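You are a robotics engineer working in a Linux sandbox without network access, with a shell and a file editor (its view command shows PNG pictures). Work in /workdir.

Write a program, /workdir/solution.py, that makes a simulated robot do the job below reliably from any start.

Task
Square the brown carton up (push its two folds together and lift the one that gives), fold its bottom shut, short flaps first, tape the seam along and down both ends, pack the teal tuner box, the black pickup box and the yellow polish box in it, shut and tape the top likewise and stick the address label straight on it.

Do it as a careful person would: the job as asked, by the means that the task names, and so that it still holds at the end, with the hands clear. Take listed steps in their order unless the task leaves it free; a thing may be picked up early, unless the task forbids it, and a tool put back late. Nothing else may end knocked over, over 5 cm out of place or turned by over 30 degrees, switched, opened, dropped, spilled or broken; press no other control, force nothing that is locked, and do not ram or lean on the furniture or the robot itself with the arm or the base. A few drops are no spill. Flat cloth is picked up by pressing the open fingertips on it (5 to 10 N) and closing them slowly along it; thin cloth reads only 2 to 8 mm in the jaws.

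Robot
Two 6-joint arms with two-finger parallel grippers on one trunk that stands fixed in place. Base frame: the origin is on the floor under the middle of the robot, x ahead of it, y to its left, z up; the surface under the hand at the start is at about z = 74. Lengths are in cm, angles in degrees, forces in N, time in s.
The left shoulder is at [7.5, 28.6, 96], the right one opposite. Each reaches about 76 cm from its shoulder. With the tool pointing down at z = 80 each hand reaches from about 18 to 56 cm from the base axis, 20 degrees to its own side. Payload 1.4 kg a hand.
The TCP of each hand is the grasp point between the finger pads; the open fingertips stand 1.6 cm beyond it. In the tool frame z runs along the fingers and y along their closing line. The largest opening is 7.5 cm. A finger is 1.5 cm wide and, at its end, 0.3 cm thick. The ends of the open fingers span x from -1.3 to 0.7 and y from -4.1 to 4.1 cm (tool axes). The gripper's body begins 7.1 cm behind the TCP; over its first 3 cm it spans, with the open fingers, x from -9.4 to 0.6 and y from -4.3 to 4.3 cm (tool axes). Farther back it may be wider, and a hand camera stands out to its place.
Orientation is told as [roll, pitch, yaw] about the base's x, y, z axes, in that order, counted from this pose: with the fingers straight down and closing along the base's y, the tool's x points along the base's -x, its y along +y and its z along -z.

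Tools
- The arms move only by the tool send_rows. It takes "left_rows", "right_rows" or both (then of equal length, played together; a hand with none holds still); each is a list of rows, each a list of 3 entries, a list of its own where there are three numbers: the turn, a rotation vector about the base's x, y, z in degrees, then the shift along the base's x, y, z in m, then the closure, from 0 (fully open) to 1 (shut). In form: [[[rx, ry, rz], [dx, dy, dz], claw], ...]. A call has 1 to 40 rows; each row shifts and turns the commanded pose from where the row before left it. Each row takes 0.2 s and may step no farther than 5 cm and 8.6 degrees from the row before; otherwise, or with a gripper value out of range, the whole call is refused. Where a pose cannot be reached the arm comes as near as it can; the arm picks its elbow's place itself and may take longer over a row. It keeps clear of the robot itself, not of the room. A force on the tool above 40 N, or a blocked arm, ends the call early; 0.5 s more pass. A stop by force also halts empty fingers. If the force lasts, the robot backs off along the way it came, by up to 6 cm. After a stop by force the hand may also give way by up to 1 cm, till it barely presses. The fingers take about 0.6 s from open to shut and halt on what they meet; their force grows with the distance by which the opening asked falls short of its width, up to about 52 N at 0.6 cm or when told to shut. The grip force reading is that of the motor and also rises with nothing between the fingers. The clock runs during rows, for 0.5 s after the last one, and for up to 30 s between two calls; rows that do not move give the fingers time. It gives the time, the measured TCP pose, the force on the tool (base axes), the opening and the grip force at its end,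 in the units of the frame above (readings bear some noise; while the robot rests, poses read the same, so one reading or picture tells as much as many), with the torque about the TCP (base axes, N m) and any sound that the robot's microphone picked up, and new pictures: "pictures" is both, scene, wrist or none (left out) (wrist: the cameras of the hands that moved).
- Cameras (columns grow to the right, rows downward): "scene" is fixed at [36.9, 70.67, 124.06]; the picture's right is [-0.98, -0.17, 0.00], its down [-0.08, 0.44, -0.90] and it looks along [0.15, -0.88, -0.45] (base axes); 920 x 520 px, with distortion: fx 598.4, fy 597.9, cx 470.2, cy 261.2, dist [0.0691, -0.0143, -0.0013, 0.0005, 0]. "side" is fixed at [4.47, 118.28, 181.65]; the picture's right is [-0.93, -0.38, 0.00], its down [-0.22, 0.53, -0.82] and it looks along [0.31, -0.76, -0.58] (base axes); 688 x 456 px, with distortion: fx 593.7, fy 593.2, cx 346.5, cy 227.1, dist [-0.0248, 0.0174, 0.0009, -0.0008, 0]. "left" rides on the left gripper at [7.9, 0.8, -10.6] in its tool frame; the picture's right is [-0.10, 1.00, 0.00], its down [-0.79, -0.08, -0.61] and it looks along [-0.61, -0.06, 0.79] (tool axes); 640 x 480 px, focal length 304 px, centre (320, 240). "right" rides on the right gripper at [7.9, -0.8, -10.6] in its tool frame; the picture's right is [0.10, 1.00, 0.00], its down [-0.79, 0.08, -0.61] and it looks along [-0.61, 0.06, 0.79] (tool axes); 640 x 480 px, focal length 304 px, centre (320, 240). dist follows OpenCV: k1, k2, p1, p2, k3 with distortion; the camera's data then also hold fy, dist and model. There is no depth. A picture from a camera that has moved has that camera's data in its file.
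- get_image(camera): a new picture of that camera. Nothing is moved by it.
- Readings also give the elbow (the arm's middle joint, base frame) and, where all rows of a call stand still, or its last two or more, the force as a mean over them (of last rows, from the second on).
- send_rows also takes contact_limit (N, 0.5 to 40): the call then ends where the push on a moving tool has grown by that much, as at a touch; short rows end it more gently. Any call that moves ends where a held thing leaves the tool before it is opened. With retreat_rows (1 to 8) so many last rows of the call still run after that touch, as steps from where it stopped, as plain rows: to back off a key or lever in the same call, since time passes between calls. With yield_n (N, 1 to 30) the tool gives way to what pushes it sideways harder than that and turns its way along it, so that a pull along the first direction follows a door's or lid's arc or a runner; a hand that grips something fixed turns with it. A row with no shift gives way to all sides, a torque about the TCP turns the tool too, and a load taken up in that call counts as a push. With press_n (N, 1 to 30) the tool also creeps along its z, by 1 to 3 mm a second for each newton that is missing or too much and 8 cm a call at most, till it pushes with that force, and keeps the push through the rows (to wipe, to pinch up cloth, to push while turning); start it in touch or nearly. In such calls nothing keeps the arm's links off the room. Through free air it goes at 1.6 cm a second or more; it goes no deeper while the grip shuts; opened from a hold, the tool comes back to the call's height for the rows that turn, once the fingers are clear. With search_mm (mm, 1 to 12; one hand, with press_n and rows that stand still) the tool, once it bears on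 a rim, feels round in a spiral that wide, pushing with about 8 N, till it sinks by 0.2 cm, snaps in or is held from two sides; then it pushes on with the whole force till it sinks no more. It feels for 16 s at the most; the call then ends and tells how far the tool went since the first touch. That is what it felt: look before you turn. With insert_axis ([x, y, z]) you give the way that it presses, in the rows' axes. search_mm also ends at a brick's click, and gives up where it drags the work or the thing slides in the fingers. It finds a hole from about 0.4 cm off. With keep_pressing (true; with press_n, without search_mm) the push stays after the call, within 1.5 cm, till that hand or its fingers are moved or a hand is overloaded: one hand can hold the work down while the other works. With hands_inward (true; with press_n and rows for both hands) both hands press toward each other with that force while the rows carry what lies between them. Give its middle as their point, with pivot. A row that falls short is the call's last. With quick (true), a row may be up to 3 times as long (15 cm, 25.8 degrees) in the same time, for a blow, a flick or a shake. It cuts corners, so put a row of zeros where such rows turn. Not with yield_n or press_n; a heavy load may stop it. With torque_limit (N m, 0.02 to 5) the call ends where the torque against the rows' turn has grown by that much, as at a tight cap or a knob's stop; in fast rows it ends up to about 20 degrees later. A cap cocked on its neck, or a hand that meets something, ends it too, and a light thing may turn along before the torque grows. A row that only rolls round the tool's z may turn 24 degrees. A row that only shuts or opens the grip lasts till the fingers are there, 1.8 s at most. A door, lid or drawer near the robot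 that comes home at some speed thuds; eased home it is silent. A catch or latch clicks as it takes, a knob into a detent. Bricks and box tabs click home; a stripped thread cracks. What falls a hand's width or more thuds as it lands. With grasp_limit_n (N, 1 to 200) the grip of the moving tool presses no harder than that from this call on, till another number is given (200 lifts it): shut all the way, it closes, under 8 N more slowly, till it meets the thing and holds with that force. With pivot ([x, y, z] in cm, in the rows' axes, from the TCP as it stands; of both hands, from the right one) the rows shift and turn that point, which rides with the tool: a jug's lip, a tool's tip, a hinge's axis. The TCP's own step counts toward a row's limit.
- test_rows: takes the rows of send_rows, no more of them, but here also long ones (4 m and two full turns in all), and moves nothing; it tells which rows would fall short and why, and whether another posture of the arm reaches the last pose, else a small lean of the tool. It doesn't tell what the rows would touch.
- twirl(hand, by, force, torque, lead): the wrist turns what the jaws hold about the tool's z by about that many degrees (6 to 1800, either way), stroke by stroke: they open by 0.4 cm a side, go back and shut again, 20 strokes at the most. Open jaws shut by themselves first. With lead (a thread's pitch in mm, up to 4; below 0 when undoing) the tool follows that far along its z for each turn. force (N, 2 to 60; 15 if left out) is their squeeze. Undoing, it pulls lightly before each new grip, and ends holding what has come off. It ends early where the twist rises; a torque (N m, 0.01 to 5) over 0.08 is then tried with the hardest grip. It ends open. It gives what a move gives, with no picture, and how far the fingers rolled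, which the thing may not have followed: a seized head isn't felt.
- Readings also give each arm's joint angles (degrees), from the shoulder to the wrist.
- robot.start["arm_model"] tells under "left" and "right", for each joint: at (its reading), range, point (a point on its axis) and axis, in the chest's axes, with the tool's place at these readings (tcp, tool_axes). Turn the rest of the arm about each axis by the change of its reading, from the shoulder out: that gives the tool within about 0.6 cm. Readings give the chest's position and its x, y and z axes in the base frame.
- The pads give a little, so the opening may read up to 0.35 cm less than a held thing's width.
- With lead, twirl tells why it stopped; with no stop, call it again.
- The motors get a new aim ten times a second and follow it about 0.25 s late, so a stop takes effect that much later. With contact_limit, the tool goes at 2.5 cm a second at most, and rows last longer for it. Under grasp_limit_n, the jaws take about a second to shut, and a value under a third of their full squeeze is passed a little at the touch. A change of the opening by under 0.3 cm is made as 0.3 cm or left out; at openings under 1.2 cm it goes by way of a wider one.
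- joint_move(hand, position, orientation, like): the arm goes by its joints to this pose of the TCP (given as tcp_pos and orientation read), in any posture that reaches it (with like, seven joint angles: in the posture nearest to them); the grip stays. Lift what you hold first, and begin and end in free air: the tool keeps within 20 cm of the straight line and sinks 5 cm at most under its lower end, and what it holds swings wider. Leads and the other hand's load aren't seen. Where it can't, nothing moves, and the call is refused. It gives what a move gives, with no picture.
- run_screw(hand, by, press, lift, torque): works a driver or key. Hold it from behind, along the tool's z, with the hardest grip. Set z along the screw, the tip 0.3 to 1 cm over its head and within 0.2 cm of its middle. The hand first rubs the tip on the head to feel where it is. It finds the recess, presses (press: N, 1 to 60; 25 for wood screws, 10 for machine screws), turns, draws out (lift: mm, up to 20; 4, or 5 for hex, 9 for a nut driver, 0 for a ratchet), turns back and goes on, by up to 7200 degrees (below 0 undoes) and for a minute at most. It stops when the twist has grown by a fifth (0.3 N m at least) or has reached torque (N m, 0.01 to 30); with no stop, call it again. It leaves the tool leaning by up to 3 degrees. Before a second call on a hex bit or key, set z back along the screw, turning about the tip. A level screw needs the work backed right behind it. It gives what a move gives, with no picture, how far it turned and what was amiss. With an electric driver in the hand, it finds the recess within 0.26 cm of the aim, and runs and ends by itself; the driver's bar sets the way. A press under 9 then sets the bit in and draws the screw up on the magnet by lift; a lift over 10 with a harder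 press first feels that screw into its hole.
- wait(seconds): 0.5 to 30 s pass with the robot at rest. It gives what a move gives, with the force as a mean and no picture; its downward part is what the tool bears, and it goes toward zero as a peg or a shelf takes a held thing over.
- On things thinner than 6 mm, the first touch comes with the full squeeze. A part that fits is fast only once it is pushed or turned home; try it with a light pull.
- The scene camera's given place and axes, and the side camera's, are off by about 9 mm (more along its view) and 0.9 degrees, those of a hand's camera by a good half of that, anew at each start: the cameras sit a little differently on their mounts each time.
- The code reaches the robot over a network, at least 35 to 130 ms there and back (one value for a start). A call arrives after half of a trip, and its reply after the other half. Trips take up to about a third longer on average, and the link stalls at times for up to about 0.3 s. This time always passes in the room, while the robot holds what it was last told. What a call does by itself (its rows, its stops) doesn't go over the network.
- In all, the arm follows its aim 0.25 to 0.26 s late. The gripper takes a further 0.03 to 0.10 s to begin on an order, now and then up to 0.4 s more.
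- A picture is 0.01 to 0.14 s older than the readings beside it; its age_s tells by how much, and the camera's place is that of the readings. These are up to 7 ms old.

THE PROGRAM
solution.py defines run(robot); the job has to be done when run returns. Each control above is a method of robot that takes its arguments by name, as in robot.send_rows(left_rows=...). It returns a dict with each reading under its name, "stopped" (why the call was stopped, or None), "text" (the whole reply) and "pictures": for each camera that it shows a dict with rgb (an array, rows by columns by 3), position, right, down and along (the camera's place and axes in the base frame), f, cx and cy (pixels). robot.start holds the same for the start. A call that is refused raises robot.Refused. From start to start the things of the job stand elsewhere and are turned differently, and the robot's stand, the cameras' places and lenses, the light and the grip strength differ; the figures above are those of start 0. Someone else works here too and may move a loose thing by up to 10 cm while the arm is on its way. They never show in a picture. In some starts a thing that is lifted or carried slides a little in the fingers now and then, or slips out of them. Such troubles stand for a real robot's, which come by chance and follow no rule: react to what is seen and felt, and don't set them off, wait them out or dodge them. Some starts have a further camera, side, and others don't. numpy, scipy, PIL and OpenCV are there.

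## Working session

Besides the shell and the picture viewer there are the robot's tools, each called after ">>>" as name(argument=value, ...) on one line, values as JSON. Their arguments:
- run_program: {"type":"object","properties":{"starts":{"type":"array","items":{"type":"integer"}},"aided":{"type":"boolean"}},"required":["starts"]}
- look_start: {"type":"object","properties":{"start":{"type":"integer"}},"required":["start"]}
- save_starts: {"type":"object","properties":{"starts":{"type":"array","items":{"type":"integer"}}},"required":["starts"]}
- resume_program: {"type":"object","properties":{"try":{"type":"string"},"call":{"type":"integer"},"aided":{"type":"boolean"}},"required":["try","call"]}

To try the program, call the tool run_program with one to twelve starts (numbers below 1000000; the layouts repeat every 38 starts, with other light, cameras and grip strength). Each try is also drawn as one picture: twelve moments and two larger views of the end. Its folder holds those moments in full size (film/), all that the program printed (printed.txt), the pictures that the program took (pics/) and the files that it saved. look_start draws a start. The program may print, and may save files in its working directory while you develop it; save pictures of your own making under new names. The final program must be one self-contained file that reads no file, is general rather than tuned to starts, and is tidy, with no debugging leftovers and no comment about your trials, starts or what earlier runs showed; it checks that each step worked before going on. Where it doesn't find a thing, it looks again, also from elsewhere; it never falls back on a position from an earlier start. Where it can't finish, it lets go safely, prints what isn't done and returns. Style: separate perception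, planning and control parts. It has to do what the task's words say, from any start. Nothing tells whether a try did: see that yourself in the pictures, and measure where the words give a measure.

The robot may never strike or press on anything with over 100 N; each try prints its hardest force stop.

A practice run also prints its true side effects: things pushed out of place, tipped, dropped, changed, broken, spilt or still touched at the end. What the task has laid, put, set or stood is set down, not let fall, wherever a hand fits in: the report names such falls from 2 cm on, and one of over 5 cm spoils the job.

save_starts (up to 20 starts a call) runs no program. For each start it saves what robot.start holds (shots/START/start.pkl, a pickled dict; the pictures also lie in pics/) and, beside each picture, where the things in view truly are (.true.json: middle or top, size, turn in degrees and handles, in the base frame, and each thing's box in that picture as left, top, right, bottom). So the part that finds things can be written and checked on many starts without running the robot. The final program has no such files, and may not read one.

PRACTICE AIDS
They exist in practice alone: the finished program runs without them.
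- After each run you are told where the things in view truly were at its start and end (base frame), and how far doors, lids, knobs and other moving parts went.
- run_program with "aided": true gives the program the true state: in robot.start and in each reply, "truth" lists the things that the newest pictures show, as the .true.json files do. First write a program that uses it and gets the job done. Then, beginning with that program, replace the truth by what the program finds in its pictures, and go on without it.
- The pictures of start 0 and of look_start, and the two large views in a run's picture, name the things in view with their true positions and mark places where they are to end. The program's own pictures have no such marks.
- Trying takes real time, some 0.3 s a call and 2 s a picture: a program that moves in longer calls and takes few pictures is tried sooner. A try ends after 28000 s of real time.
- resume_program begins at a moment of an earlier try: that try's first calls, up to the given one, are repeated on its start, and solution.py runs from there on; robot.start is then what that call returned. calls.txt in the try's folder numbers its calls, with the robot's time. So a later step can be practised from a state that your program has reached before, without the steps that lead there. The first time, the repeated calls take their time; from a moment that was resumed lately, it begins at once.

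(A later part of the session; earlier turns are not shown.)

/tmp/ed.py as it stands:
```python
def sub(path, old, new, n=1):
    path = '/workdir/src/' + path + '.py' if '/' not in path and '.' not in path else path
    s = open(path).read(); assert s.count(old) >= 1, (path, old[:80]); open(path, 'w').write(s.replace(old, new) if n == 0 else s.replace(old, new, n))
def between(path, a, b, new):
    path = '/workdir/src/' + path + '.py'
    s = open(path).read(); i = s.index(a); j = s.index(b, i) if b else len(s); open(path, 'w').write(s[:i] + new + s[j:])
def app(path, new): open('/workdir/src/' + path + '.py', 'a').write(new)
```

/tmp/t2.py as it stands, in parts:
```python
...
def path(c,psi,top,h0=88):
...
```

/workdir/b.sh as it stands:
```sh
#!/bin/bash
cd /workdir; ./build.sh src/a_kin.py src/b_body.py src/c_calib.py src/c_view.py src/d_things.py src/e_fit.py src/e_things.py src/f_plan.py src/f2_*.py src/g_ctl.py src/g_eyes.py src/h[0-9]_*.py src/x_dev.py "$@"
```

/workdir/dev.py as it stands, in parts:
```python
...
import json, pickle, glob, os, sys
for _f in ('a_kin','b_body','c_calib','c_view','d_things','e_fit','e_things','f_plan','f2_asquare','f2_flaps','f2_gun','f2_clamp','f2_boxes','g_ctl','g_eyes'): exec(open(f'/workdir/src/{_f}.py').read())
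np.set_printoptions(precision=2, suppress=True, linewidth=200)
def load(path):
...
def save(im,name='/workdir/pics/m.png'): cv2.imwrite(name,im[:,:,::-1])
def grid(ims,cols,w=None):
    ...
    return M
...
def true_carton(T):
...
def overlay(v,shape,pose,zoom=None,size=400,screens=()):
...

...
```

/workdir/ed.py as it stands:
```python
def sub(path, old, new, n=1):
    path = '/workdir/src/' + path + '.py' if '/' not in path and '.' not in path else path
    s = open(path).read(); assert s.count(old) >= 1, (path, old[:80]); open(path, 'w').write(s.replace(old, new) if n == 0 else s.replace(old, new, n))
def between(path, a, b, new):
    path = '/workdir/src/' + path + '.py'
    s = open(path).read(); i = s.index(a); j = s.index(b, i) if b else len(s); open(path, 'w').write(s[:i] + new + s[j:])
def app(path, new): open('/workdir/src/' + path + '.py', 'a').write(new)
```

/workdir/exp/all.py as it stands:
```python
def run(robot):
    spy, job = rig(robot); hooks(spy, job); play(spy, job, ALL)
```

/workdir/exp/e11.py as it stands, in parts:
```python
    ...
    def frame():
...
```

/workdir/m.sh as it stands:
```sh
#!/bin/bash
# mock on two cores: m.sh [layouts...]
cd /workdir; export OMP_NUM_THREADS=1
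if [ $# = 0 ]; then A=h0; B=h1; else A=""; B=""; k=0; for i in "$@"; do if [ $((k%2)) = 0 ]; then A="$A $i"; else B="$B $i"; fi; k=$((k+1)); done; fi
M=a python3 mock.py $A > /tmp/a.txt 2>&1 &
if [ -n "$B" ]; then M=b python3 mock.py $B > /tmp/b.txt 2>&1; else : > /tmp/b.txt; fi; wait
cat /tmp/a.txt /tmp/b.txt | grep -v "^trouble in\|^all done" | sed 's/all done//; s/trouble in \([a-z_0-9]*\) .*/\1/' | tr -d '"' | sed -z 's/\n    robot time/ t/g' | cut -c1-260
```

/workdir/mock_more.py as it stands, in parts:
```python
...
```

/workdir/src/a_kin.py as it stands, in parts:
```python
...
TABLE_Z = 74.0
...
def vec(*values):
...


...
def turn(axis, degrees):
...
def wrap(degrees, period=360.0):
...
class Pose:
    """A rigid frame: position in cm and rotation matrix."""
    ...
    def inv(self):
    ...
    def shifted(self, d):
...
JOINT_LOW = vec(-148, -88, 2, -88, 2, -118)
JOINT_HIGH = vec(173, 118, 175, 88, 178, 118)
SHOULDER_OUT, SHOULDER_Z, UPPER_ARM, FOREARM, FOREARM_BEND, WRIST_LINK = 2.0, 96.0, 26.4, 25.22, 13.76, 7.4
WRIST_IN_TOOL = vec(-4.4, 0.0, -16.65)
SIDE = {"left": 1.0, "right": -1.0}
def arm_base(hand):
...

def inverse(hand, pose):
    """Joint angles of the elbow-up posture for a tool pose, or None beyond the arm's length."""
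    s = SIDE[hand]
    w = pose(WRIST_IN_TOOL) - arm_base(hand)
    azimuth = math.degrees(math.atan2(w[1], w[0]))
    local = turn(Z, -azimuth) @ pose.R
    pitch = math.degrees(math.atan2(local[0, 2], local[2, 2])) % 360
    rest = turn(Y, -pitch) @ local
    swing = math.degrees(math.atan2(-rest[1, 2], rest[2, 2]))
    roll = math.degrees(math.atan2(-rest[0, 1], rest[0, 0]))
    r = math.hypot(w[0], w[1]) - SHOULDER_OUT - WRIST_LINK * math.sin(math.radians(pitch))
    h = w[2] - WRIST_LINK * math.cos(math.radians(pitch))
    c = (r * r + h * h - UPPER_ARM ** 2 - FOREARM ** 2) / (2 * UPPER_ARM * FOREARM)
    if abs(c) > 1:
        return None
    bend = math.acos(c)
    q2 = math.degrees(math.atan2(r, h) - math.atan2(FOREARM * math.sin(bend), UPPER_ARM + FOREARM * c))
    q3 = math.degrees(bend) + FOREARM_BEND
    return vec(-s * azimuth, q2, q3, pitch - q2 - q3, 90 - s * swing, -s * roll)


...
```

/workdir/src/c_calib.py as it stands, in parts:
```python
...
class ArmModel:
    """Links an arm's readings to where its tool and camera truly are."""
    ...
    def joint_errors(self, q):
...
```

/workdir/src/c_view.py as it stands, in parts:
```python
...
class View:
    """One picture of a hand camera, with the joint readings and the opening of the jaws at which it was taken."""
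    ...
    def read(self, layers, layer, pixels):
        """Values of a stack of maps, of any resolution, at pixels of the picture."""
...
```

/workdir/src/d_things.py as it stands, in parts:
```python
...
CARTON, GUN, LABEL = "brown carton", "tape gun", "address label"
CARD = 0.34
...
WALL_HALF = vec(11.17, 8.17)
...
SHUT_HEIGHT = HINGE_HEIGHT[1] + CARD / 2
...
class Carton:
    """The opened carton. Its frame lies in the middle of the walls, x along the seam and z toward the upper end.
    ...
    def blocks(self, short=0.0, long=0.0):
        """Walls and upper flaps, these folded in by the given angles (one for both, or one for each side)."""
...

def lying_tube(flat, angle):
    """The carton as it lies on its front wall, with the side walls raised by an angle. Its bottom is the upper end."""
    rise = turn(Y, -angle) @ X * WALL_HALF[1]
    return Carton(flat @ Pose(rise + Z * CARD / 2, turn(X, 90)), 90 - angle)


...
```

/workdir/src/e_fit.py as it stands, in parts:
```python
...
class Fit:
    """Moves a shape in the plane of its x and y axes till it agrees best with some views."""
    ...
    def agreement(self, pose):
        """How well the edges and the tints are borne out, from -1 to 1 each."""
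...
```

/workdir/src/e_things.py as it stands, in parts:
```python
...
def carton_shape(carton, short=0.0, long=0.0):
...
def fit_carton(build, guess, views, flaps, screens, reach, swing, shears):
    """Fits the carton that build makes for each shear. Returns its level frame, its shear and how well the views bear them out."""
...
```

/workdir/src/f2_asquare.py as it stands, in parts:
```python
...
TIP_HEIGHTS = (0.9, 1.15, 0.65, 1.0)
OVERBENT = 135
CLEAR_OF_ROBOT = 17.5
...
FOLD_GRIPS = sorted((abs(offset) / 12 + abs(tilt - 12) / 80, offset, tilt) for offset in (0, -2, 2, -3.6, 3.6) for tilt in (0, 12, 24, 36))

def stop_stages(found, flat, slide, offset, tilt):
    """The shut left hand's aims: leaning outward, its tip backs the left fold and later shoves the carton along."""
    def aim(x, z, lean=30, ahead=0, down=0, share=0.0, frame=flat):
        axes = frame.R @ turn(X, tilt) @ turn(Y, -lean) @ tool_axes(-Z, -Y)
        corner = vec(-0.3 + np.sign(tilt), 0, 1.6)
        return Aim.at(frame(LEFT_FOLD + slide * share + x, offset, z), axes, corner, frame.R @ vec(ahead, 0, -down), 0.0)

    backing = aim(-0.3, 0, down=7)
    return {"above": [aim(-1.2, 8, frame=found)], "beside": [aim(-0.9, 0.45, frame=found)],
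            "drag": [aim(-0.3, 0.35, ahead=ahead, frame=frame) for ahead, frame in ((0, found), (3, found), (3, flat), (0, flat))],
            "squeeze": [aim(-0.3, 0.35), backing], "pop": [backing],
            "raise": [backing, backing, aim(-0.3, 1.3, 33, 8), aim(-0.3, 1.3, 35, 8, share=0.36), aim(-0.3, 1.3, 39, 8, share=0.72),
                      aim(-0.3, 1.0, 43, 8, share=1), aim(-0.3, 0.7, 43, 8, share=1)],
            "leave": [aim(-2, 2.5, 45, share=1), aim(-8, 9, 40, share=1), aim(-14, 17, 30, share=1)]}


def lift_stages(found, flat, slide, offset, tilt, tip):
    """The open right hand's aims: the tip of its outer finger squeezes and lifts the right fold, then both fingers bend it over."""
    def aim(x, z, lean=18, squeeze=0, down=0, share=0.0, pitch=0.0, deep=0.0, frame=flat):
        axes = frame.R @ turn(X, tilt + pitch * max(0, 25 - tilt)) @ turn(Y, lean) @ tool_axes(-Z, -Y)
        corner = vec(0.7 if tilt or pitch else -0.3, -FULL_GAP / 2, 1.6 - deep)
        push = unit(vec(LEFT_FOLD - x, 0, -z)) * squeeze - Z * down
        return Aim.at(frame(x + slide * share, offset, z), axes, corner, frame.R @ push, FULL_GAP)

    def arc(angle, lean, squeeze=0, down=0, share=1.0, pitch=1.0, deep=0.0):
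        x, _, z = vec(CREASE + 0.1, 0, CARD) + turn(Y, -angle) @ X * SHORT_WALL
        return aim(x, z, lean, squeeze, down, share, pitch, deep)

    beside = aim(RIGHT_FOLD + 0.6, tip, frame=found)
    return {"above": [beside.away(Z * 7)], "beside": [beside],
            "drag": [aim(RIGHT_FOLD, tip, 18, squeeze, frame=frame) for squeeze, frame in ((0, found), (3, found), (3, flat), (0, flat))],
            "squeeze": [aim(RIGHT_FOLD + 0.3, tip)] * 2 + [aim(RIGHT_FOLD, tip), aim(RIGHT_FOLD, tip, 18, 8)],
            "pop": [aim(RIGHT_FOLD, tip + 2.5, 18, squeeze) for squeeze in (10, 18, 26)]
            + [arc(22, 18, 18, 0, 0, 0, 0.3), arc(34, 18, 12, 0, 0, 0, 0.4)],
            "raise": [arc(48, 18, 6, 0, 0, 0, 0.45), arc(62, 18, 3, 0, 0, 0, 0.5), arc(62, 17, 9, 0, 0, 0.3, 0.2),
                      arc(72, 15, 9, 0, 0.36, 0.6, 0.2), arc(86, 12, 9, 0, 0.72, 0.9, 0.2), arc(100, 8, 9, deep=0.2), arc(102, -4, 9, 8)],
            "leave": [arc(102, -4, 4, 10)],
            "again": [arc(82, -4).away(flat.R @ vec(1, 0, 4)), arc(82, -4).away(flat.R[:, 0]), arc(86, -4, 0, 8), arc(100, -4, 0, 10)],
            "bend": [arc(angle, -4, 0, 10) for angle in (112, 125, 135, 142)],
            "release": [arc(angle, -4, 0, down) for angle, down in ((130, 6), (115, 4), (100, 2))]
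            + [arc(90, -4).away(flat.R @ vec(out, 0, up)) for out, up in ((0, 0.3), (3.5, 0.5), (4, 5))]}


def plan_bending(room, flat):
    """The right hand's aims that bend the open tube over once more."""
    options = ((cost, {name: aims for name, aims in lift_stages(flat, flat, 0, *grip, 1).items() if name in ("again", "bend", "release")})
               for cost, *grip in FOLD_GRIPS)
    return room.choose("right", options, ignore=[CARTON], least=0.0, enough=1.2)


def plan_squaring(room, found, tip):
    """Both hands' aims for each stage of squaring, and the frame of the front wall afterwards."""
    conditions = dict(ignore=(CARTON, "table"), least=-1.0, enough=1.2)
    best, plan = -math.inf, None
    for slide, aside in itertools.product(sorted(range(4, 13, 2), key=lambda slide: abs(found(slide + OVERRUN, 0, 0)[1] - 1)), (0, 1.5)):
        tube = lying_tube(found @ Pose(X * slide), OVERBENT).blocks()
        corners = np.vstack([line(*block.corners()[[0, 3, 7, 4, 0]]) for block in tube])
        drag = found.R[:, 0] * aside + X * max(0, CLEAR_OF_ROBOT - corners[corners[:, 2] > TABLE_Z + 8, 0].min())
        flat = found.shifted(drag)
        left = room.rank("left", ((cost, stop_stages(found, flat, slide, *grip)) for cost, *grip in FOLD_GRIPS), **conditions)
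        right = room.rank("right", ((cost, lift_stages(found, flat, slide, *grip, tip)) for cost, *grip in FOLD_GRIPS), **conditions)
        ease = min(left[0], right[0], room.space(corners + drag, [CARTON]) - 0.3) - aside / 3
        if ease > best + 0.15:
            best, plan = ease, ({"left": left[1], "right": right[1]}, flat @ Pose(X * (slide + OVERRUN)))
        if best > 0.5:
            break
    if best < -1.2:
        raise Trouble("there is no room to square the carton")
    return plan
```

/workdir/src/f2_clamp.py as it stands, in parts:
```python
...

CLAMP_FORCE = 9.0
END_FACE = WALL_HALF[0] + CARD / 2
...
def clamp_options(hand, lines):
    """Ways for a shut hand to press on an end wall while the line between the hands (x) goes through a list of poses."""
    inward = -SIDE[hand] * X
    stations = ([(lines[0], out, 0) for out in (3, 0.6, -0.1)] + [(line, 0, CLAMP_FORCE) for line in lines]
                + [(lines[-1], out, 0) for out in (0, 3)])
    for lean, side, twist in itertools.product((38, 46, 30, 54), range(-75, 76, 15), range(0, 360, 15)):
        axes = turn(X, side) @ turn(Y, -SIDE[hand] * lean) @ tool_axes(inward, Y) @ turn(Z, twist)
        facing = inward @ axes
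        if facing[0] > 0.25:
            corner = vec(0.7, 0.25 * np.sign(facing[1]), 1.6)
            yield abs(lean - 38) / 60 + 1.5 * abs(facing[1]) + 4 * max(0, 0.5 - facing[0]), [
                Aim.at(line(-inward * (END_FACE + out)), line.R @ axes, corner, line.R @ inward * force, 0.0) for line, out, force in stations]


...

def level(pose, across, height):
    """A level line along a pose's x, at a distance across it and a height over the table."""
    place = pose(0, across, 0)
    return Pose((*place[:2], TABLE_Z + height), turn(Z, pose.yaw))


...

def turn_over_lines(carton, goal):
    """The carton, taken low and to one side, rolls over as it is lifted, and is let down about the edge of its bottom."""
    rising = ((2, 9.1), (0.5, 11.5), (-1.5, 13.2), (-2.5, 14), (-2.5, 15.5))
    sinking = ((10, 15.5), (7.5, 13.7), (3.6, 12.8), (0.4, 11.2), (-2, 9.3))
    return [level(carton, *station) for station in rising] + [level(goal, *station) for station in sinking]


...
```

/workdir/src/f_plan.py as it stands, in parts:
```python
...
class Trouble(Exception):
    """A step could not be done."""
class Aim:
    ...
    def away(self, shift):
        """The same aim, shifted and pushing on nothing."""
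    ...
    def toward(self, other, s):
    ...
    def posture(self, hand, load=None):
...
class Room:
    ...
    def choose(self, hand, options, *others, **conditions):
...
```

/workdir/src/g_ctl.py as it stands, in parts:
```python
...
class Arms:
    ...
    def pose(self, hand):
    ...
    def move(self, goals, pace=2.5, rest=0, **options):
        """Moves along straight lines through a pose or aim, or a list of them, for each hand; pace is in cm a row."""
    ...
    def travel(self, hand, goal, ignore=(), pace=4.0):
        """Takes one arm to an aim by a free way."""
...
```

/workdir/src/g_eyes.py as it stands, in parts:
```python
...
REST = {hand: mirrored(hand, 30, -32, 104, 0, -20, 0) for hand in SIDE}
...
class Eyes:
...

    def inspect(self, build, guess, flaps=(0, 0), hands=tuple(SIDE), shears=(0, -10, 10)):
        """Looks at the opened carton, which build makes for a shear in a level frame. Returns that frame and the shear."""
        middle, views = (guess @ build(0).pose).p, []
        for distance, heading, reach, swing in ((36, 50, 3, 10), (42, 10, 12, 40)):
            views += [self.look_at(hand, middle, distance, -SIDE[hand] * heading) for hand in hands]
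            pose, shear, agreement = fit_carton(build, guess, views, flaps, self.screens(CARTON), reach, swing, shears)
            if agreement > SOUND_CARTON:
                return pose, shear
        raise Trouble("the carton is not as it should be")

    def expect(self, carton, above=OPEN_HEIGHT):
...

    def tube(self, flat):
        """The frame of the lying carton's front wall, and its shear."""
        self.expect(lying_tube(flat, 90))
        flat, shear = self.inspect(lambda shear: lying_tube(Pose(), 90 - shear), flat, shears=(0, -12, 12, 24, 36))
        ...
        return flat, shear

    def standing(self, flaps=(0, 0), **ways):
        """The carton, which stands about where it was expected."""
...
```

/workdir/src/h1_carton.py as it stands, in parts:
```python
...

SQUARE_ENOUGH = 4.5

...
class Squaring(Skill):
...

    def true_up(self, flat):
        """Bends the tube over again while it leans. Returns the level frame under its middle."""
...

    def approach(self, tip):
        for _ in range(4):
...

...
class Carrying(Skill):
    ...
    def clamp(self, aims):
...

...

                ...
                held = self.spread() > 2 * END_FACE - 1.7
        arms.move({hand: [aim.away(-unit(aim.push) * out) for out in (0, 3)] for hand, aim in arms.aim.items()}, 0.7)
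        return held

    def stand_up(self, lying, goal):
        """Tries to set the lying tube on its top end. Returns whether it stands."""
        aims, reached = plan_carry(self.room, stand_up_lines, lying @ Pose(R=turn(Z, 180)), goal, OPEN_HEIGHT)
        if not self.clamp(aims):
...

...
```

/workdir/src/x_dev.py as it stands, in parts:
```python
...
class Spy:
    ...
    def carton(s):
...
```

```bash
cd /workdir; cat src/c_view.py; ls runs/071_start14/pics | tail -20 | tr '\n' ' '; grep -n "inverse(" src/*.py | grep -i "none"; grep -n "is None" src/*.py | cut -c1-140; cat mock.py | head -70
```

```text
# ---------------------------------------------------------------- perception: pictures

TINTS = {"card": ((0.14, 0.62), (-0.85, -0.22), (2.5, 9)), "tape": ((0.3, 1.0), (-9, -0.8), (2.5, 9)),
         "red": ((0.55, 9), (-0.5, 9), (2.5, 9)), "teal": ((-9, -0.12), (-0.3, 0.3), (2.5, 9)),
         "yellow": ((0.05, 0.5), (-9, -0.85), (3, 9)), "dark": ((-0.15, 0.24), (-0.26, 0.3), (0, 5.15)),
         "white": ((-0.12, 0.17), (-0.25, 0.2), (4.75, 9))}
EDGE_TURNS = 8
EDGE_FLOOR = (0.15, 0.25, 0.35)


def edge_turn(run):
    """Which of a view's edge maps holds the edges that run along the given directions in the picture."""
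    return np.rint(np.arctan2(run[..., 0], -run[..., 1]) / np.pi * EDGE_TURNS).astype(int) % EDGE_TURNS


class View:
    """One picture of a hand camera, with the joint readings and the opening of the jaws at which it was taken."""

    def __init__(self, hand, picture, readings, gap, model, balls=(), slack=9):
        self.hand, self.readings, self.gap, self.balls = hand, readings, gap, balls
        self.rgb = np.ascontiguousarray(picture["rgb"], np.uint8)
        self.f, self.centre = float(picture["f"]), vec(picture["cx"] - 0.5, picture["cy"] - 0.5)
        self.pose = model.camera(readings)
        self.mask(model, slack)

    def mask(self, model, slack=9):
        """Masks the hand itself, with some pixels to spare, and the balls that stand for what else of the robot is in the way."""
        self.free, self.maps = np.ones(self.rgb.shape[:2], np.uint8), {}
        fingers = FINGER_OUTLINE[:, :3] + np.outer(FINGER_OUTLINE[:, 3], Y * self.gap)
        for part in (fingers[FINGER_OUTLINE[:, 3] > 0], fingers[FINGER_OUTLINE[:, 3] < 0], CARRIAGE.corners()):
            cv2.fillPoly(self.free, [cv2.convexHull(self.pixels(model.mount.inv()(part)).astype(np.int32))], 0)
        for *middle, radius in self.balls:
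            place = self.pose.inv()(middle)
            if place[2] > max(radius + 1, np.linalg.norm(place) / 2):
                cv2.circle(self.free, tuple(map(int, self.pixels(place))), int(self.f * radius / place[2]), 0, -1)
        self.free = cv2.erode(self.free, np.ones((slack, slack), np.uint8))

    def project(self, points):
        return self.pixels(self.pose.inv()(points))

    def pixels(self, local):
        return self.centre + self.f * local[..., :2] / np.maximum(local[..., 2:], 0.5)

    def local_rays(self, pixels):
        flat = (np.asarray(pixels, float) - self.centre) / self.f
        rays = np.concatenate([flat, np.ones(flat.shape[:-1] + (1,))], axis=-1)
        return rays / np.linalg.norm(rays, axis=-1, keepdims=True)

    def read(self, layers, layer, pixels):
        """Values of a stack of maps, of any resolution, at pixels of the picture."""
        height, width = layers.shape[1:]
        cells = ((pixels + 0.5) * (width / self.free.shape[1])).astype(np.int32)
        return layers[layer, np.clip(cells[..., 1], 0, height - 1), np.clip(cells[..., 0], 0, width - 1)]

    def sees(self, points):
        return self.read(self.packed("free", lambda: [self.free.astype(np.float32)]), 0, self.project(points)) > 0

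    def packed(self, key, make):
        """A stack of maps from -100 to 100, zero on the rim and where the robot is in the way."""
        if key not in self.maps:
            layers = np.array([np.rint(100 * layer).astype(np.int8) for layer in make()])
            free = cv2.resize(self.free * 255, layers.shape[:0:-1], interpolation=cv2.INTER_AREA) > 200
            free[[0, -1]] = free[:, [0, -1]] = False
            self.maps[key] = layers * free
        return self.maps[key]

    def chroma(self, rgb):
        """Logarithms of red and of blue over green, and of the brightness."""
        red, green, blue = cv2.split(np.log(rgb.astype(np.float32) + 6))
        return red - green, blue - green, (red + green + blue) / 3

    def tints(self):
        """For each tint, how well the pixels have it."""
        def make():
            channels = self.chroma(cv2.pyrDown(self.rgb))
            for ranges in TINTS.values():
                inside = [np.minimum(value - low, high - value) / soft for value, (low, high), soft in zip(channels, ranges, (0.04, 0.05, 0.15))]
                yield np.clip(np.min(inside, axis=0), -1, 1)

        return self.packed("tints", make)

    def edges(self, level):
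        """For each direction across an edge, how well the pixels lie on one; higher levels forgive more."""
        def sharp():
            channels = [cv2.GaussianBlur(c, (0, 0), blur) * gain for c, blur, gain in
                        zip(self.chroma(cv2.add(self.rgb, (12, 12, 12, 0))), (1.4, 1.4, 0.9), (1.0, 0.8, 1.0))]
            slopes = [(cv2.Sobel(c, -1, 1, 0, scale=1 / 8), cv2.Sobel(c, -1, 0, 1, scale=1 / 8)) for c in channels]
            xx, xy, yy = (cv2.GaussianBlur(sum(s[i] * s[j] for s in slopes), (0, 0), 0.7) for i, j in ((0, 0), (0, 1), (1, 1)))
            size = np.sqrt(xx + yy)
            height = (size / (cv2.dilate(size, np.ones((5, 5), np.uint8)) + 0.008)) ** 2 / (xx + yy + 1e-9)
            for angle in 2 * np.pi * np.arange(EDGE_TURNS) / EDGE_TURNS:
                yield height * np.maximum((xx - yy) * math.cos(angle) + 2 * xy * math.sin(angle), 0) - EDGE_FLOOR[0]

        def widened():
            for layer in self.edges(level - 1):
                wide = cv2.dilate(layer.astype(np.float32) / 100, np.ones((3, 3), np.uint8))
                yield cv2.pyrDown(wide) + EDGE_FLOOR[level - 1] - EDGE_FLOOR[level]

        return self.packed(level, widened if level else sharp)
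120_right.json 120_right.png 133_left.json 133_left.png 135_right.json 135_right.png 141_left.json 141_left.png 143_right.json 143_right.png 155_left.json 155_left.png 157_right.json 157_right.png 163_left.json 163_left.png 165_right.json 165_right.png 166_scene.json 166_scene.png src/a_kin.py:68:        self.R = np.eye(3) if R is None else np.array(R, float)
src/a_kin.py:88:        about = self.p if about is None else about
src/a_kin.py:156:    if q is None:
src/b_body.py:78:        load = np.zeros((0, 4)) if load is None else load
src/c_calib.py:48:        self.errors = np.zeros(len(self.SPREAD)) if errors is None else np.array(errors, float)
src/c_calib.py:66:        return None if q is None else q - self.joint_errors(q)
src/c_calib.py:75:        code = np.ones((0, 128), np.float32) if code is None else code
src/f2_boxes.py:55:    if plan is None:
src/f2_boxes.py:118:    if plan is None:
src/f_plan.py:39:        gap = other.gap if self.gap is None or other.gap is None else between(self.gap, other.gap)
src/f_plan.py:125:        if aims is None:
src/f_plan.py:163:            if target is None or (np.clip(target, WAY_LOW, WAY_HIGH) != target).any() or not free(node[0], target):
src/g_ctl.py:58:            if q is None or last is None:
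src/g_eyes.py:71:        heading = Pose(R=tool_axes(Z, target - arm_base(hand))).yaw if heading is None else heading
src/x_dev.py:53:        if "brown carton" not in T or s.wall is None: return
#!/usr/bin/env python3
# dry run of solution.py without physics or pictures: mock.py LAYOUT...   (eyes return what is expected)
import sys, os, pickle, numpy as np, time, glob, json
D = {}; exec(open('/workdir/dev.py').read(), D)
work = f'/tmp/mock{os.environ.get("M", "")}'; os.makedirs(work, exist_ok=True); os.chdir(work)
for lay in (D['FULL'] if sys.argv[1] == 'all' else D['FULL'][int(sys.argv[1][1])::2] if sys.argv[1][0] == 'h' else map(int, sys.argv[1:])):
    G = {'__name__': 'solution'}; exec(compile(open('/workdir/solution.py').read(), 'solution.py', 'exec'), G)
    Pose, from_rpy, to_rpy, from_rotvec, inverse, Block = (G[k] for k in 'Pose from_rpy to_rpy from_rotvec inverse Block'.split())
    r = pickle.load(open(f'/workdir/shots/{lay}/start.pkl', 'rb')); W = {k: Pose(v.p, v.R) if hasattr(v, 'R') else v for k, v in D['layout'](lay).items()}
    class Robot:
        class Refused(Exception): pass
        def __init__(s):
            s.r = dict(r, truth=[], stopped=None, text='', pictures={}); s.start = dict(s.r); s.width = {'left': 0, 'right': 0}
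            s.P = {h: Pose(r[h + '_tcp_pos'], from_rpy(r[h + '_orientation'])) for h in ('left', 'right')}
        def send_rows(s, **k):
            for h in s.P:
                rows = k.get(h + '_rows')
                if not rows: continue
                assert 1 <= len(rows) <= 40
                for w, d, c in rows:
                    assert np.linalg.norm(w) <= 8.6 and np.linalg.norm(d) <= 0.05 and 0 <= c <= 1
                    s.P[h] = Pose(s.P[h].p + 100 * np.array(d), from_rotvec(w) @ s.P[h].R)
                n = len(rows)
                s.r.update({h + '_tcp_pos': list(s.P[h].p), h + '_orientation': list(to_rpy(s.P[h].R)), h + '_joint angles': list(np.insert(inverse(h, s.P[h]), 2, 0)), h + '_finger_gap': round(7.5 * (1 - c), 2)})
            s.r['t'] += 0.2 * n + 0.6
            return dict(s.r)
        def get_image(s, camera): return dict(s.r, pictures={camera: dict(rgb=np.zeros((480, 640, 3), np.uint8), f=304, cx=320, cy=240)})
        def wait(s, **k): return dict(s.r)
    e = W.get('table', (W['tape gun'].p[0] - 20, W['tape gun'].p[1] - 77))
    G.update(match_features=lambda v: None, calibrate=lambda v, m: {h: G['ArmModel'](h) for h in G['SIDE']}, find_table=lambda v: Block(Pose((e[0] + 50, e[1] + 100, 54)), (100, 200, 40)),
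             find_leaflet=lambda v, t: W.get('leaflet', Pose((e[0] + 41, e[1] + 49, 74))), find=lambda th, *a: W[[n for n, t in G['THINGS'].items() if t is th][0]],
             fit_carton=lambda build, guess, *a: (guess, 0, 1))
    G['Eyes'].locate = lambda s, name, views: s.places[name]
    G['Arms'].pose = lambda s, h: s.aim[h].pose if h in getattr(s, 'aim', {}) else s.models[h].tool(s.readings(h))
    G['Squaring'].spread = lambda s: 36.4; G['Carrying'].spread = lambda s: 22.3
    exec(open('/workdir/mock_more.py').read(), G)
    t = time.time(); R = Robot(); print(lay, end=' '); G['run'](R); print('    robot time', round(R.r['t'] - r['t']), 'cpu', round(time.time() - t), [l for l in open('log.txt') if l.startswith('!!')], flush=True)
    os.rename('log.txt', f'log{lay}.txt')
```

```bash
cd /workdir; cat > /tmp/p.py <<'EOF'
from ed import *
between('a_kin', 'def inverse(hand, pose):', None, '''def solve_arm(hand, pose):
    """Joint angles of the elbow-up posture that comes nearest to a tool pose, and the cm of reach that are left."""
    s = SIDE[hand]
    w = pose(WRIST_IN_TOOL) - arm_base(hand)
    azimuth = math.degrees(math.atan2(w[1], w[0]))
    local = turn(Z, -azimuth) @ pose.R
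    pitch = math.degrees(math.atan2(local[0, 2], local[2, 2])) % 360
    rest = turn(Y, -pitch) @ local
    swing = math.degrees(math.atan2(-rest[1, 2], rest[2, 2]))
    roll = math.degrees(math.atan2(-rest[0, 1], rest[0, 0]))
    r = math.hypot(w[0], w[1]) - SHOULDER_OUT - WRIST_LINK * math.sin(math.radians(pitch))
    h = w[2] - WRIST_LINK * math.cos(math.radians(pitch))
    c = max(-1.0, min(0.985, (r * r + h * h - UPPER_ARM ** 2 - FOREARM ** 2) / (2 * UPPER_ARM * FOREARM)))
    bend = math.acos(c)
    q2 = math.degrees(math.atan2(r, h) - math.atan2(FOREARM * math.sin(bend), UPPER_ARM + FOREARM * c))
    q3 = math.degrees(bend) + FOREARM_BEND
    return vec(-s * azimuth, q2, q3, pitch - q2 - q3, 90 - s * swing, -s * roll), UPPER_ARM + FOREARM - math.hypot(r, h)


def inverse(hand, pose):
    return solve_arm(hand, pose)[0]


def joint_margin(hand, pose):
    """Degrees by which a pose stays inside the joint ranges (5 for each cm of reach left); negative beyond them."""
    q, reach = solve_arm(hand, pose)
    return float(min((q - JOINT_LOW).min(), (JOINT_HIGH - q).min(), 5 * reach))
''')
sub('c_calib', 'return None if q is None else q - self.joint_errors(q)', 'return q - self.joint_errors(q)')
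sub('f_plan', 'if target is None or (np.clip', 'if (np.clip')
sub('g_ctl', '''            if q is None or last is None:
                raise Trouble(f"a place is out of the {hand} arm's reach")
''', '')
# lying tube under its middle
between('d_things', 'def lying_tube(', 'ROLL = ', '''def lying(frame, shear=0.0):
    """The carton as it lies on its front wall, its middle over a level frame. Its bottom is the upper end."""
    return Carton(frame @ Pose(Z * (WALL_HALF[1] * math.cos(math.radians(shear)) + CARD / 2), turn(X, 90)), shear)


''')
sub('f2_asquare', '''        tube = lying_tube(found @ Pose(X * slide), OVERBENT).blocks()''', '''        tube = lying(under_middle(found @ Pose(X * slide), OVERBENT), OVERBENT).blocks()''')
sub('f2_asquare', 'OVERBENT = 135', 'OVERBENT = -45')
sub('f2_asquare', '''def stop_stages(''', '''def under_middle(flat, shear):
    """From the frame of the lying tube's front wall to that under its middle."""
    return flat @ Pose(X * WALL_HALF[1] * math.sin(math.radians(shear)))


def stop_stages(''')
sub('f2_asquare', 'def lift_stages(found, flat, slide, offset, tilt, tip):', 'def lift_stages(found, flat, slide, offset, tilt, tip, shear=0):')
sub('f2_asquare', '''            "again": [arc(82, -4).away(flat.R @ vec(1, 0, 4)), arc(82, -4).away(flat.R[:, 0]), arc(86, -4, 0, 8), arc(100, -4, 0, 10)],''',
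'''            "again": [arc(87 - shear, -4).away(flat.R @ vec(1, 0, 4)), arc(87 - shear, -4).away(flat.R[:, 0]), arc(90 - shear, -4, 3, 3),
                      arc(95 - shear / 2, -4, 3, 4), arc(100, -4, 0, 8)],''')
between('f2_asquare', 'def plan_bending(', 'def plan_squaring', '''def plan_bending(room, middle, shear, left):
    """The right hand's aims that bend the open tube over once more."""
    flat = under_middle(middle, -shear)
    options = ((cost, {name: aims for name, aims in lift_stages(flat, flat, 0, *grip, 1, shear).items() if name in ("again", "bend", "release")})
               for cost, *grip in FOLD_GRIPS)
    return room.choose("right", options, left, ignore=[CARTON], least=0.0, enough=1.2)


''')
between('h1_carton', '    def true_up(', '    def approach(', '''    def true_up(self, middle):
        """Bends the tube over again while it leans. Returns the level frame under its middle."""
        for tries_left in (2, 1, 0):
            middle, shear = self.eyes.tube(middle)
            if shear < SQUARE_ENOUGH:
                return middle
            if tries_left:
                self.arms.travel("left", REST["left"])
                stages = plan_bending(self.room, middle, shear, self.arms.posture("left"))
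                self.arms.travel("right", stages["again"][0])
                for aims in (stages["again"][1:] + stages["bend"], stages["release"]):
                    self.arms.move({"right": aims}, 1.0)
                middle = under_middle(middle, -shear)
        raise Trouble("it does not stay square")

''')
sub('h1_carton', 'SQUARE_ENOUGH = 4.5', 'SQUARE_ENOUGH = 11')
between('g_eyes', '    def tube(self', '    def standing(', '''    def tube(self, middle):
        """The level frame under the middle of the lying carton, and its shear."""
        self.expect(lying(middle))
        middle, shear = self.inspect(functools.partial(lying, Pose()), middle, shears=(4, 18, 32))
        self.expect(lying(middle, shear))
        return middle, shear

''')
sub('g_eyes', 'shears=(0, -10, 10))', 'shears=(3, 16))')
# clamp
sub('f2_clamp', 'CLAMP_FORCE = 9.0', 'CLAMP_FORCE = 8.0\nSKEW = 4.0')
sub('f2_clamp', 'for out in (3, 0.6, -0.1)]', 'for out in (2.2, 0.6, -0.1)]')
sub('f2_clamp', 'for out in (0, 3)])', 'for out in (0, 2.2)])')
between('f2_clamp', 'def level(', 'def turn_over_lines', '''def level(pose, across, height, dip=0.0, swing=0.0):
    """A line along a pose's x, at a distance across it and a height over the table; it may dip and swing by some degrees."""
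    place = pose(0, across, 0)
    return Pose((*place[:2], TABLE_Z + height), turn(Z, pose.yaw + swing) @ turn(Y, dip))


def stand_up_lines(tube, goal):
    """The lying tube, taken near its bottom end, swings upright as it is lifted. The tube's y points to that end.
    The line is skewed so that the push works against the creases, which want to fold the tube flat."""
    rising = [level(tube, 4.2, height, SKEW * math.cos(swung), SKEW * math.sin(swung))
              for height, swung in ((7.5, 0), (13, 0.4), (17, 0.8), (19.8, 1.3))]
    over = level(goal, 0.8, 19.8, 0, SKEW)
    return rising + [rising[-1].toward(over, 0.5), over, over.shifted(-Z * 2.5)]


def shift_lines(below, carton, goal):
    swing = SKEW if below > SHUT_HEIGHT else 0
    return [level(carton.toward(goal, s), 0, below + 3 + lift, 0, swing) for s, lift in ((0, 0), (0, 1.2), (0.5, 1.2), (1, 1.2), (1, 0))]


''')
sub('h1_carton', 'for out in (0, 3)] for hand', 'for out in (0, 2.5)] for hand')
sub('h1_carton', 'def stand_up(self, lying, goal):', 'def stand_up(self, middle, goal):')
sub('h1_carton', 'stand_up_lines, lying @ Pose', 'stand_up_lines, middle @ Pose')
app('/workdir/dev.py'[9:-3].replace('dev','../dev'), '''
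def shots(run):
    f=open(f'/workdir/runs/{run}/shots.pkl','rb'); out=[]
    while True:
        try: d=pickle.load(f)
        except EOFError: return out
        p=f"/workdir/runs/{run}/pics/{d['n']:03d}_{d['hand']}.png"
        if os.path.exists(p): out.append((d, p))
def view_of(d, p):
    return View(d['hand'], dict(rgb=cv2.imread(p)[:,:,::-1], f=d['f'], cx=d['centre'][0]+.5, cy=d['centre'][1]+.5), d['readings'], d['gap'], ArmModel(d['hand'], d['errors']), d['balls'])
''')
EOF
python3 /tmp/p.py 2>&1 | tail -3; cp /tmp/p.py exp/last_patch.py; PYTHONPATH=/workdir python3 /tmp/p.py; tail -12 dev.py | cut -c1-80; grep -n "lying_tube" src/*.py exp/e41.py mock*.py; grep -h -A1 "SEEN" runs/07[01]_start*/log.txt | grep -c SEEN
```

```text
    M=state(run,step)['arms']['models']; r=[x for x in replies(run) if x[0]==n][
    return {h:M[h].tool(np.delete(np.array(r[h+'_joint angles'],float),2)) for h

def shots(run):
    f=open(f'/workdir/runs/{run}/shots.pkl','rb'); out=[]
    while True:
        try: d=pickle.load(f)
        except EOFError: return out
        p=f"/workdir/runs/{run}/pics/{d['n']:03d}_{d['hand']}.png"
        if os.path.exists(p): out.append((d, p))
def view_of(d, p):
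    return View(d['hand'], dict(rgb=cv2.imread(p)[:,:,::-1], f=d['f'], cx=d['cen
20Traceback (most recent call last):
  File "/tmp/p.py", line 30, in <module>
    sub('c_calib', 'return None if q is None else q - self.joint_errors(q)', 'return q - self.joint_errors(q)')
    ~~~^^^^^^^^^^^^^^^^^^^^^^^^^^^^^^^^^^^^^^^^^^^^^^^^^^^^^^^^^^^^^^^^^^^^^^^^^^^^^^^^^^^^^^^^^^^^^^^^^^^^^^^^
  File "/tmp/ed.py", line 3, in sub
    s = open(path).read(); assert s.count(old) >= 1, (path, old[:80]); open(path, 'w').write(s.replace(old, new) if n == 0 else s.replace(old, new, n))
                                  ^^^^^^^^^^^^^^^^^
AssertionError: ('/workdir/src/c_calib.py', 'return None if q is None else q - self.joint_errors(q)')
```

```bash
cd /workdir; python3 - <<'EOF'
s=open('src/a_kin.py').read(); i=s.index('def solve_arm'); j=s.index('def solve_arm', i+10); open('src/a_kin.py','w').write(s[:i]+s[j:])
EOF
grep -c "def solve_arm" src/a_kin.py; tail -12 src/a_kin.py
cat > exp/tubefit.py <<'EOF'
import sys,time
exec(open('/workdir/dev.py').read())
def cases():
    for run in sorted(glob.glob('/workdir/runs/07[01]_start*')):
        run=os.path.basename(run); S=shots(run)
        for (a,pa),(b,pb) in zip(S,S[1:]):
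            T=b['truth']
            if a['n']>60 and a['hand']=='left' and b['hand']=='right' and b['n']-a['n']==2 and any(n.endswith('wall') for n in T):
                ws=sorted((t for n,t in T.items() if n.endswith('wall')),key=lambda t:-t['n']); w=ws[0]; ang=180-w['now'] if 'back' in w['name'] else w['now']
                K=true_carton({'brown carton':T['brown carton'],'brown carton left wall':dict(w,now=ang,name='left')}).shifted(b['offset'])
                if 40<ang<100 and abs(K.R[2,2])<0.1 and K.R[2,1]>0.9: yield run,b['n'],[view_of(a,pa),view_of(b,pb)],K,90-ang
rng=np.random.default_rng(0)
for run,n,V,K,shear in cases():
    true=Pose((*K.p[:2],TABLE_Z),turn(Z,K.yaw)); out=[]
    for k in range(2):
        t=time.time(); pose,sh,ag=fit_carton(functools.partial(lying,Pose()),true@Pose((*rng.uniform(-2,2,2),0),turn(Z,rng.uniform(-6,6))),V,(0,0),(),3,10,(4,18,32))
        out+=[true.inv()(pose.p)[:2].round(1),round(wrap(pose.yaw-true.yaw),1),round(sh-shear,1),round(ag,2),'|']
    print(run,n,round(shear,1),*out,'true agree',round(Fit(carton_shape(lying(Pose(),shear)),V).agreement(true)[0],2),round(time.time()-t,1))
EOF
OMP_NUM_THREADS=1 python3 exp/tubefit.py
```

```text
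1
    q3 = math.degrees(bend) + FOREARM_BEND
    return vec(-s * azimuth, q2, q3, pitch - q2 - q3, 90 - s * swing, -s * roll), UPPER_ARM + FOREARM - math.hypot(r, h)


def inverse(hand, pose):
    return solve_arm(hand, pose)[0]


def joint_margin(hand, pose):
    """Degrees by which a pose stays inside the joint ranges (5 for each cm of reach left); negative beyond them."""
    q, reach = solve_arm(hand, pose)
    return float(min((q - JOINT_LOW).min(), (JOINT_HIGH - q).min(), 5 * reach))
```

```bash
cd /workdir; python3 - <<'EOF'
exec(open('/workdir/dev.py').read())
S=shots('071_start14'); print([(d['n'],d['hand']) for d,p in S][24:]); 
f=open('runs/071_start14/shots.pkl','rb'); L=[]
try:
    while True: L.append(pickle.load(f))
except EOFError: pass
print([(d['n'],d['hand']) for d in L][24:]); print(sorted(os.listdir('runs/071_start14/pics'))[-40::2])
T=L[-1]['truth']; print({n:(t.get('now'),t['n']) for n,t in T.items() if n.endswith('wall')}); print(true_carton(T).R)
EOF
```

```text
[]
[(55, 'left'), (56, 'right'), (69, 'left'), (71, 'right'), (81, 'left'), (83, 'right'), (88, 'left'), (90, 'right'), (95, 'left'), (97, 'right'), (108, 'left'), (110, 'right'), (115, 'left'), (117, 'right'), (127, 'left'), (129, 'right'), (134, 'left'), (136, 'right')]
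['066_left.json', '067_right.json', '077_scene.json', '086_left.json', '088_right.json', '101_left.json', '103_right.json', '109_left.json', '112_right.json', '118_left.json', '120_right.json', '133_left.json', '135_right.json', '141_left.json', '143_right.json', '155_left.json', '157_right.json', '163_left.json', '165_right.json', '166_scene.json']
{'brown carton right wall': (90.1, 136), 'brown carton back wall': (89.9, 136), 'brown carton left wall': (90.1, 136)}
[[-0.09 -0.    1.  ]
 [-1.   -0.   -0.09]
 [ 0.   -1.   -0.  ]]
```

```bash
cd /workdir; python3 - <<'EOF'
s=open('dev.py').read()
i=s.index('def shots(run):'); j=s.index('def view_of')
s=s[:i]+'''def shots(run):
    f=open(f'/workdir/runs/{run}/shots.pkl','rb'); out=[]
    files=[p for p in sorted(glob.glob(f'/workdir/runs/{run}/pics/*.png')) if p.endswith(('left.png','right.png')) and not os.path.basename(p).startswith('000')]
    while True:
        try: out.append(pickle.load(f))
        except EOFError: return list(zip(out[::-1], files[::-1]))[::-1]
'''+s[j:]
open('dev.py','w').write(s)
EOF
sed -i 's/K.R\[2,1\]>0.9/abs(K.R[2,1])>0.9/' exp/tubefit.py; OMP_NUM_THREADS=1 python3 exp/tubefit.py
```

```text
070_start3 79 0.4 [0.2 0. ] -0.7 -0.4 0.12 | [0.3 0.1] -0.1 -0.4 0.12 | true agree 0.09 0.5
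070_start6 71 7.1 [-0. -0.] 0.3 -0.1 0.27 | [ 0. -0.] 0.3 -0.1 0.26 | true agree 0.23 0.4
070_start6 82 17.6 [-0.1  0. ] -0.2 -0.6 0.29 | [0. 0.] -0.4 -0.6 0.29 | true agree 0.26 0.4
070_start6 86 17.6 [-0.1  0.1] 0.2 -0.6 0.23 | [-0.1  0.1] 0.2 0.4 0.23 | true agree 0.21 0.6
071_start14 71 4.8 [-0.2 -0.1] -0.4 2.2 0.19 | [-0.   0.2] 0.4 0.2 0.18 | true agree 0.14 0.5
071_start14 83 16.8 [-0.1 -0.1] 0.1 0.2 0.23 | [-0.1 -0.1] -0.2 0.2 0.24 | true agree 0.15 0.5
071_start14 90 4.8 [-0.1  0. ] 0.2 0.2 0.11 | [-0.1  0. ] 0.4 0.2 0.11 | true agree 0.08 0.5
071_start14 97 4.1 [-0.1  0.1] -0.3 -0.1 0.22 | [-0.1  0. ] -0.4 -0.1 0.23 | true agree 0.2 0.5
071_start14 110 15.1 [ 0.1 -0. ] -0.5 -1.1 0.22 | [ 0.1 -0.1] -0.5 -1.1 0.22 | true agree 0.19 0.4
071_start14 117 -0.1 [-3.4  0.2] -0.2 22.1 0.11 | [-0.1 -0.1] 0.0 0.1 0.09 | true agree 0.06 0.5
071_start14 129 13.8 [-0.1 -0. ] 0.1 0.2 0.26 | [ 0. -0.] 0.1 1.2 0.26 | true agree 0.23 0.4
071_start14 136 -0.1 [-0.2  0.2] 0.1 0.1 0.12 | [-0.3 -0.1] -0.1 0.1 0.13 | true agree 0.04 0.4
071_start6 69 6.0 [0. 0.] -0.1 0.0 0.23 | [-0.1  0.1] 0.1 0.0 0.22 | true agree 0.21 0.6
071_start6 78 25.5 [ 0. -0.] -0.0 -1.5 0.26 | [0.1 0. ] -0.1 -1.5 0.27 | true agree 0.22 0.5
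071_start6 85 39.0 [ 0.6 -0.2] -0.8 -3.0 0.17 | [ 0.7 -0. ] -0.0 -3.0 0.18 | true agree 0.1 0.4
071_start6 89 39.0 [-0.1 -0. ] 0.2 -2.0 0.23 | [-0.1  0.1] 0.1 -1.0 0.23 | true agree 0.19 0.4
```

```bash
cd /workdir; cat > /tmp/v.py <<'EOF'
exec(open('/workdir/exp/tubefit.py').read().split('rng=')[0])
ims=[]
for run,n,V,K,shear in cases():
    if (run,n) in (('071_start14',117),('071_start14',97)):
        true=Pose((*K.p[:2],TABLE_Z),turn(Z,K.yaw))
        ims+=[overlay(v,carton_shape(lying(Pose(),shear)),true,size=460) for v in V]
save(grid(ims,2))
EOF
python3 /tmp/v.py
```

```text
(no output)
```

View /workdir/pics/m.png

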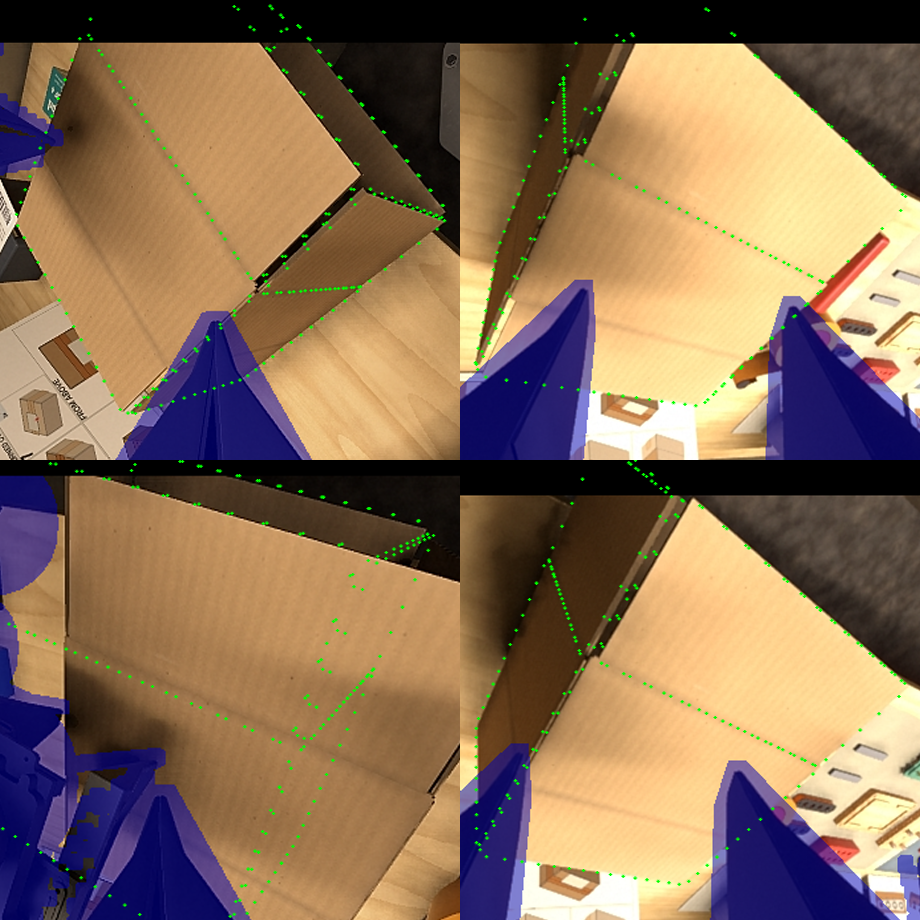

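```bash
cd /workdir
./b.sh exp/e41.py exp/all.py; ./m.sh 2 3 6 14 21 28
```

```text
2  t 613 cpu 32 []
6  t 610 cpu 32 []
21  t 627 cpu 39 []
3  t 619 cpu 36 []
14  t 604 cpu 33 []
28  t 611 cpu 41 []
```

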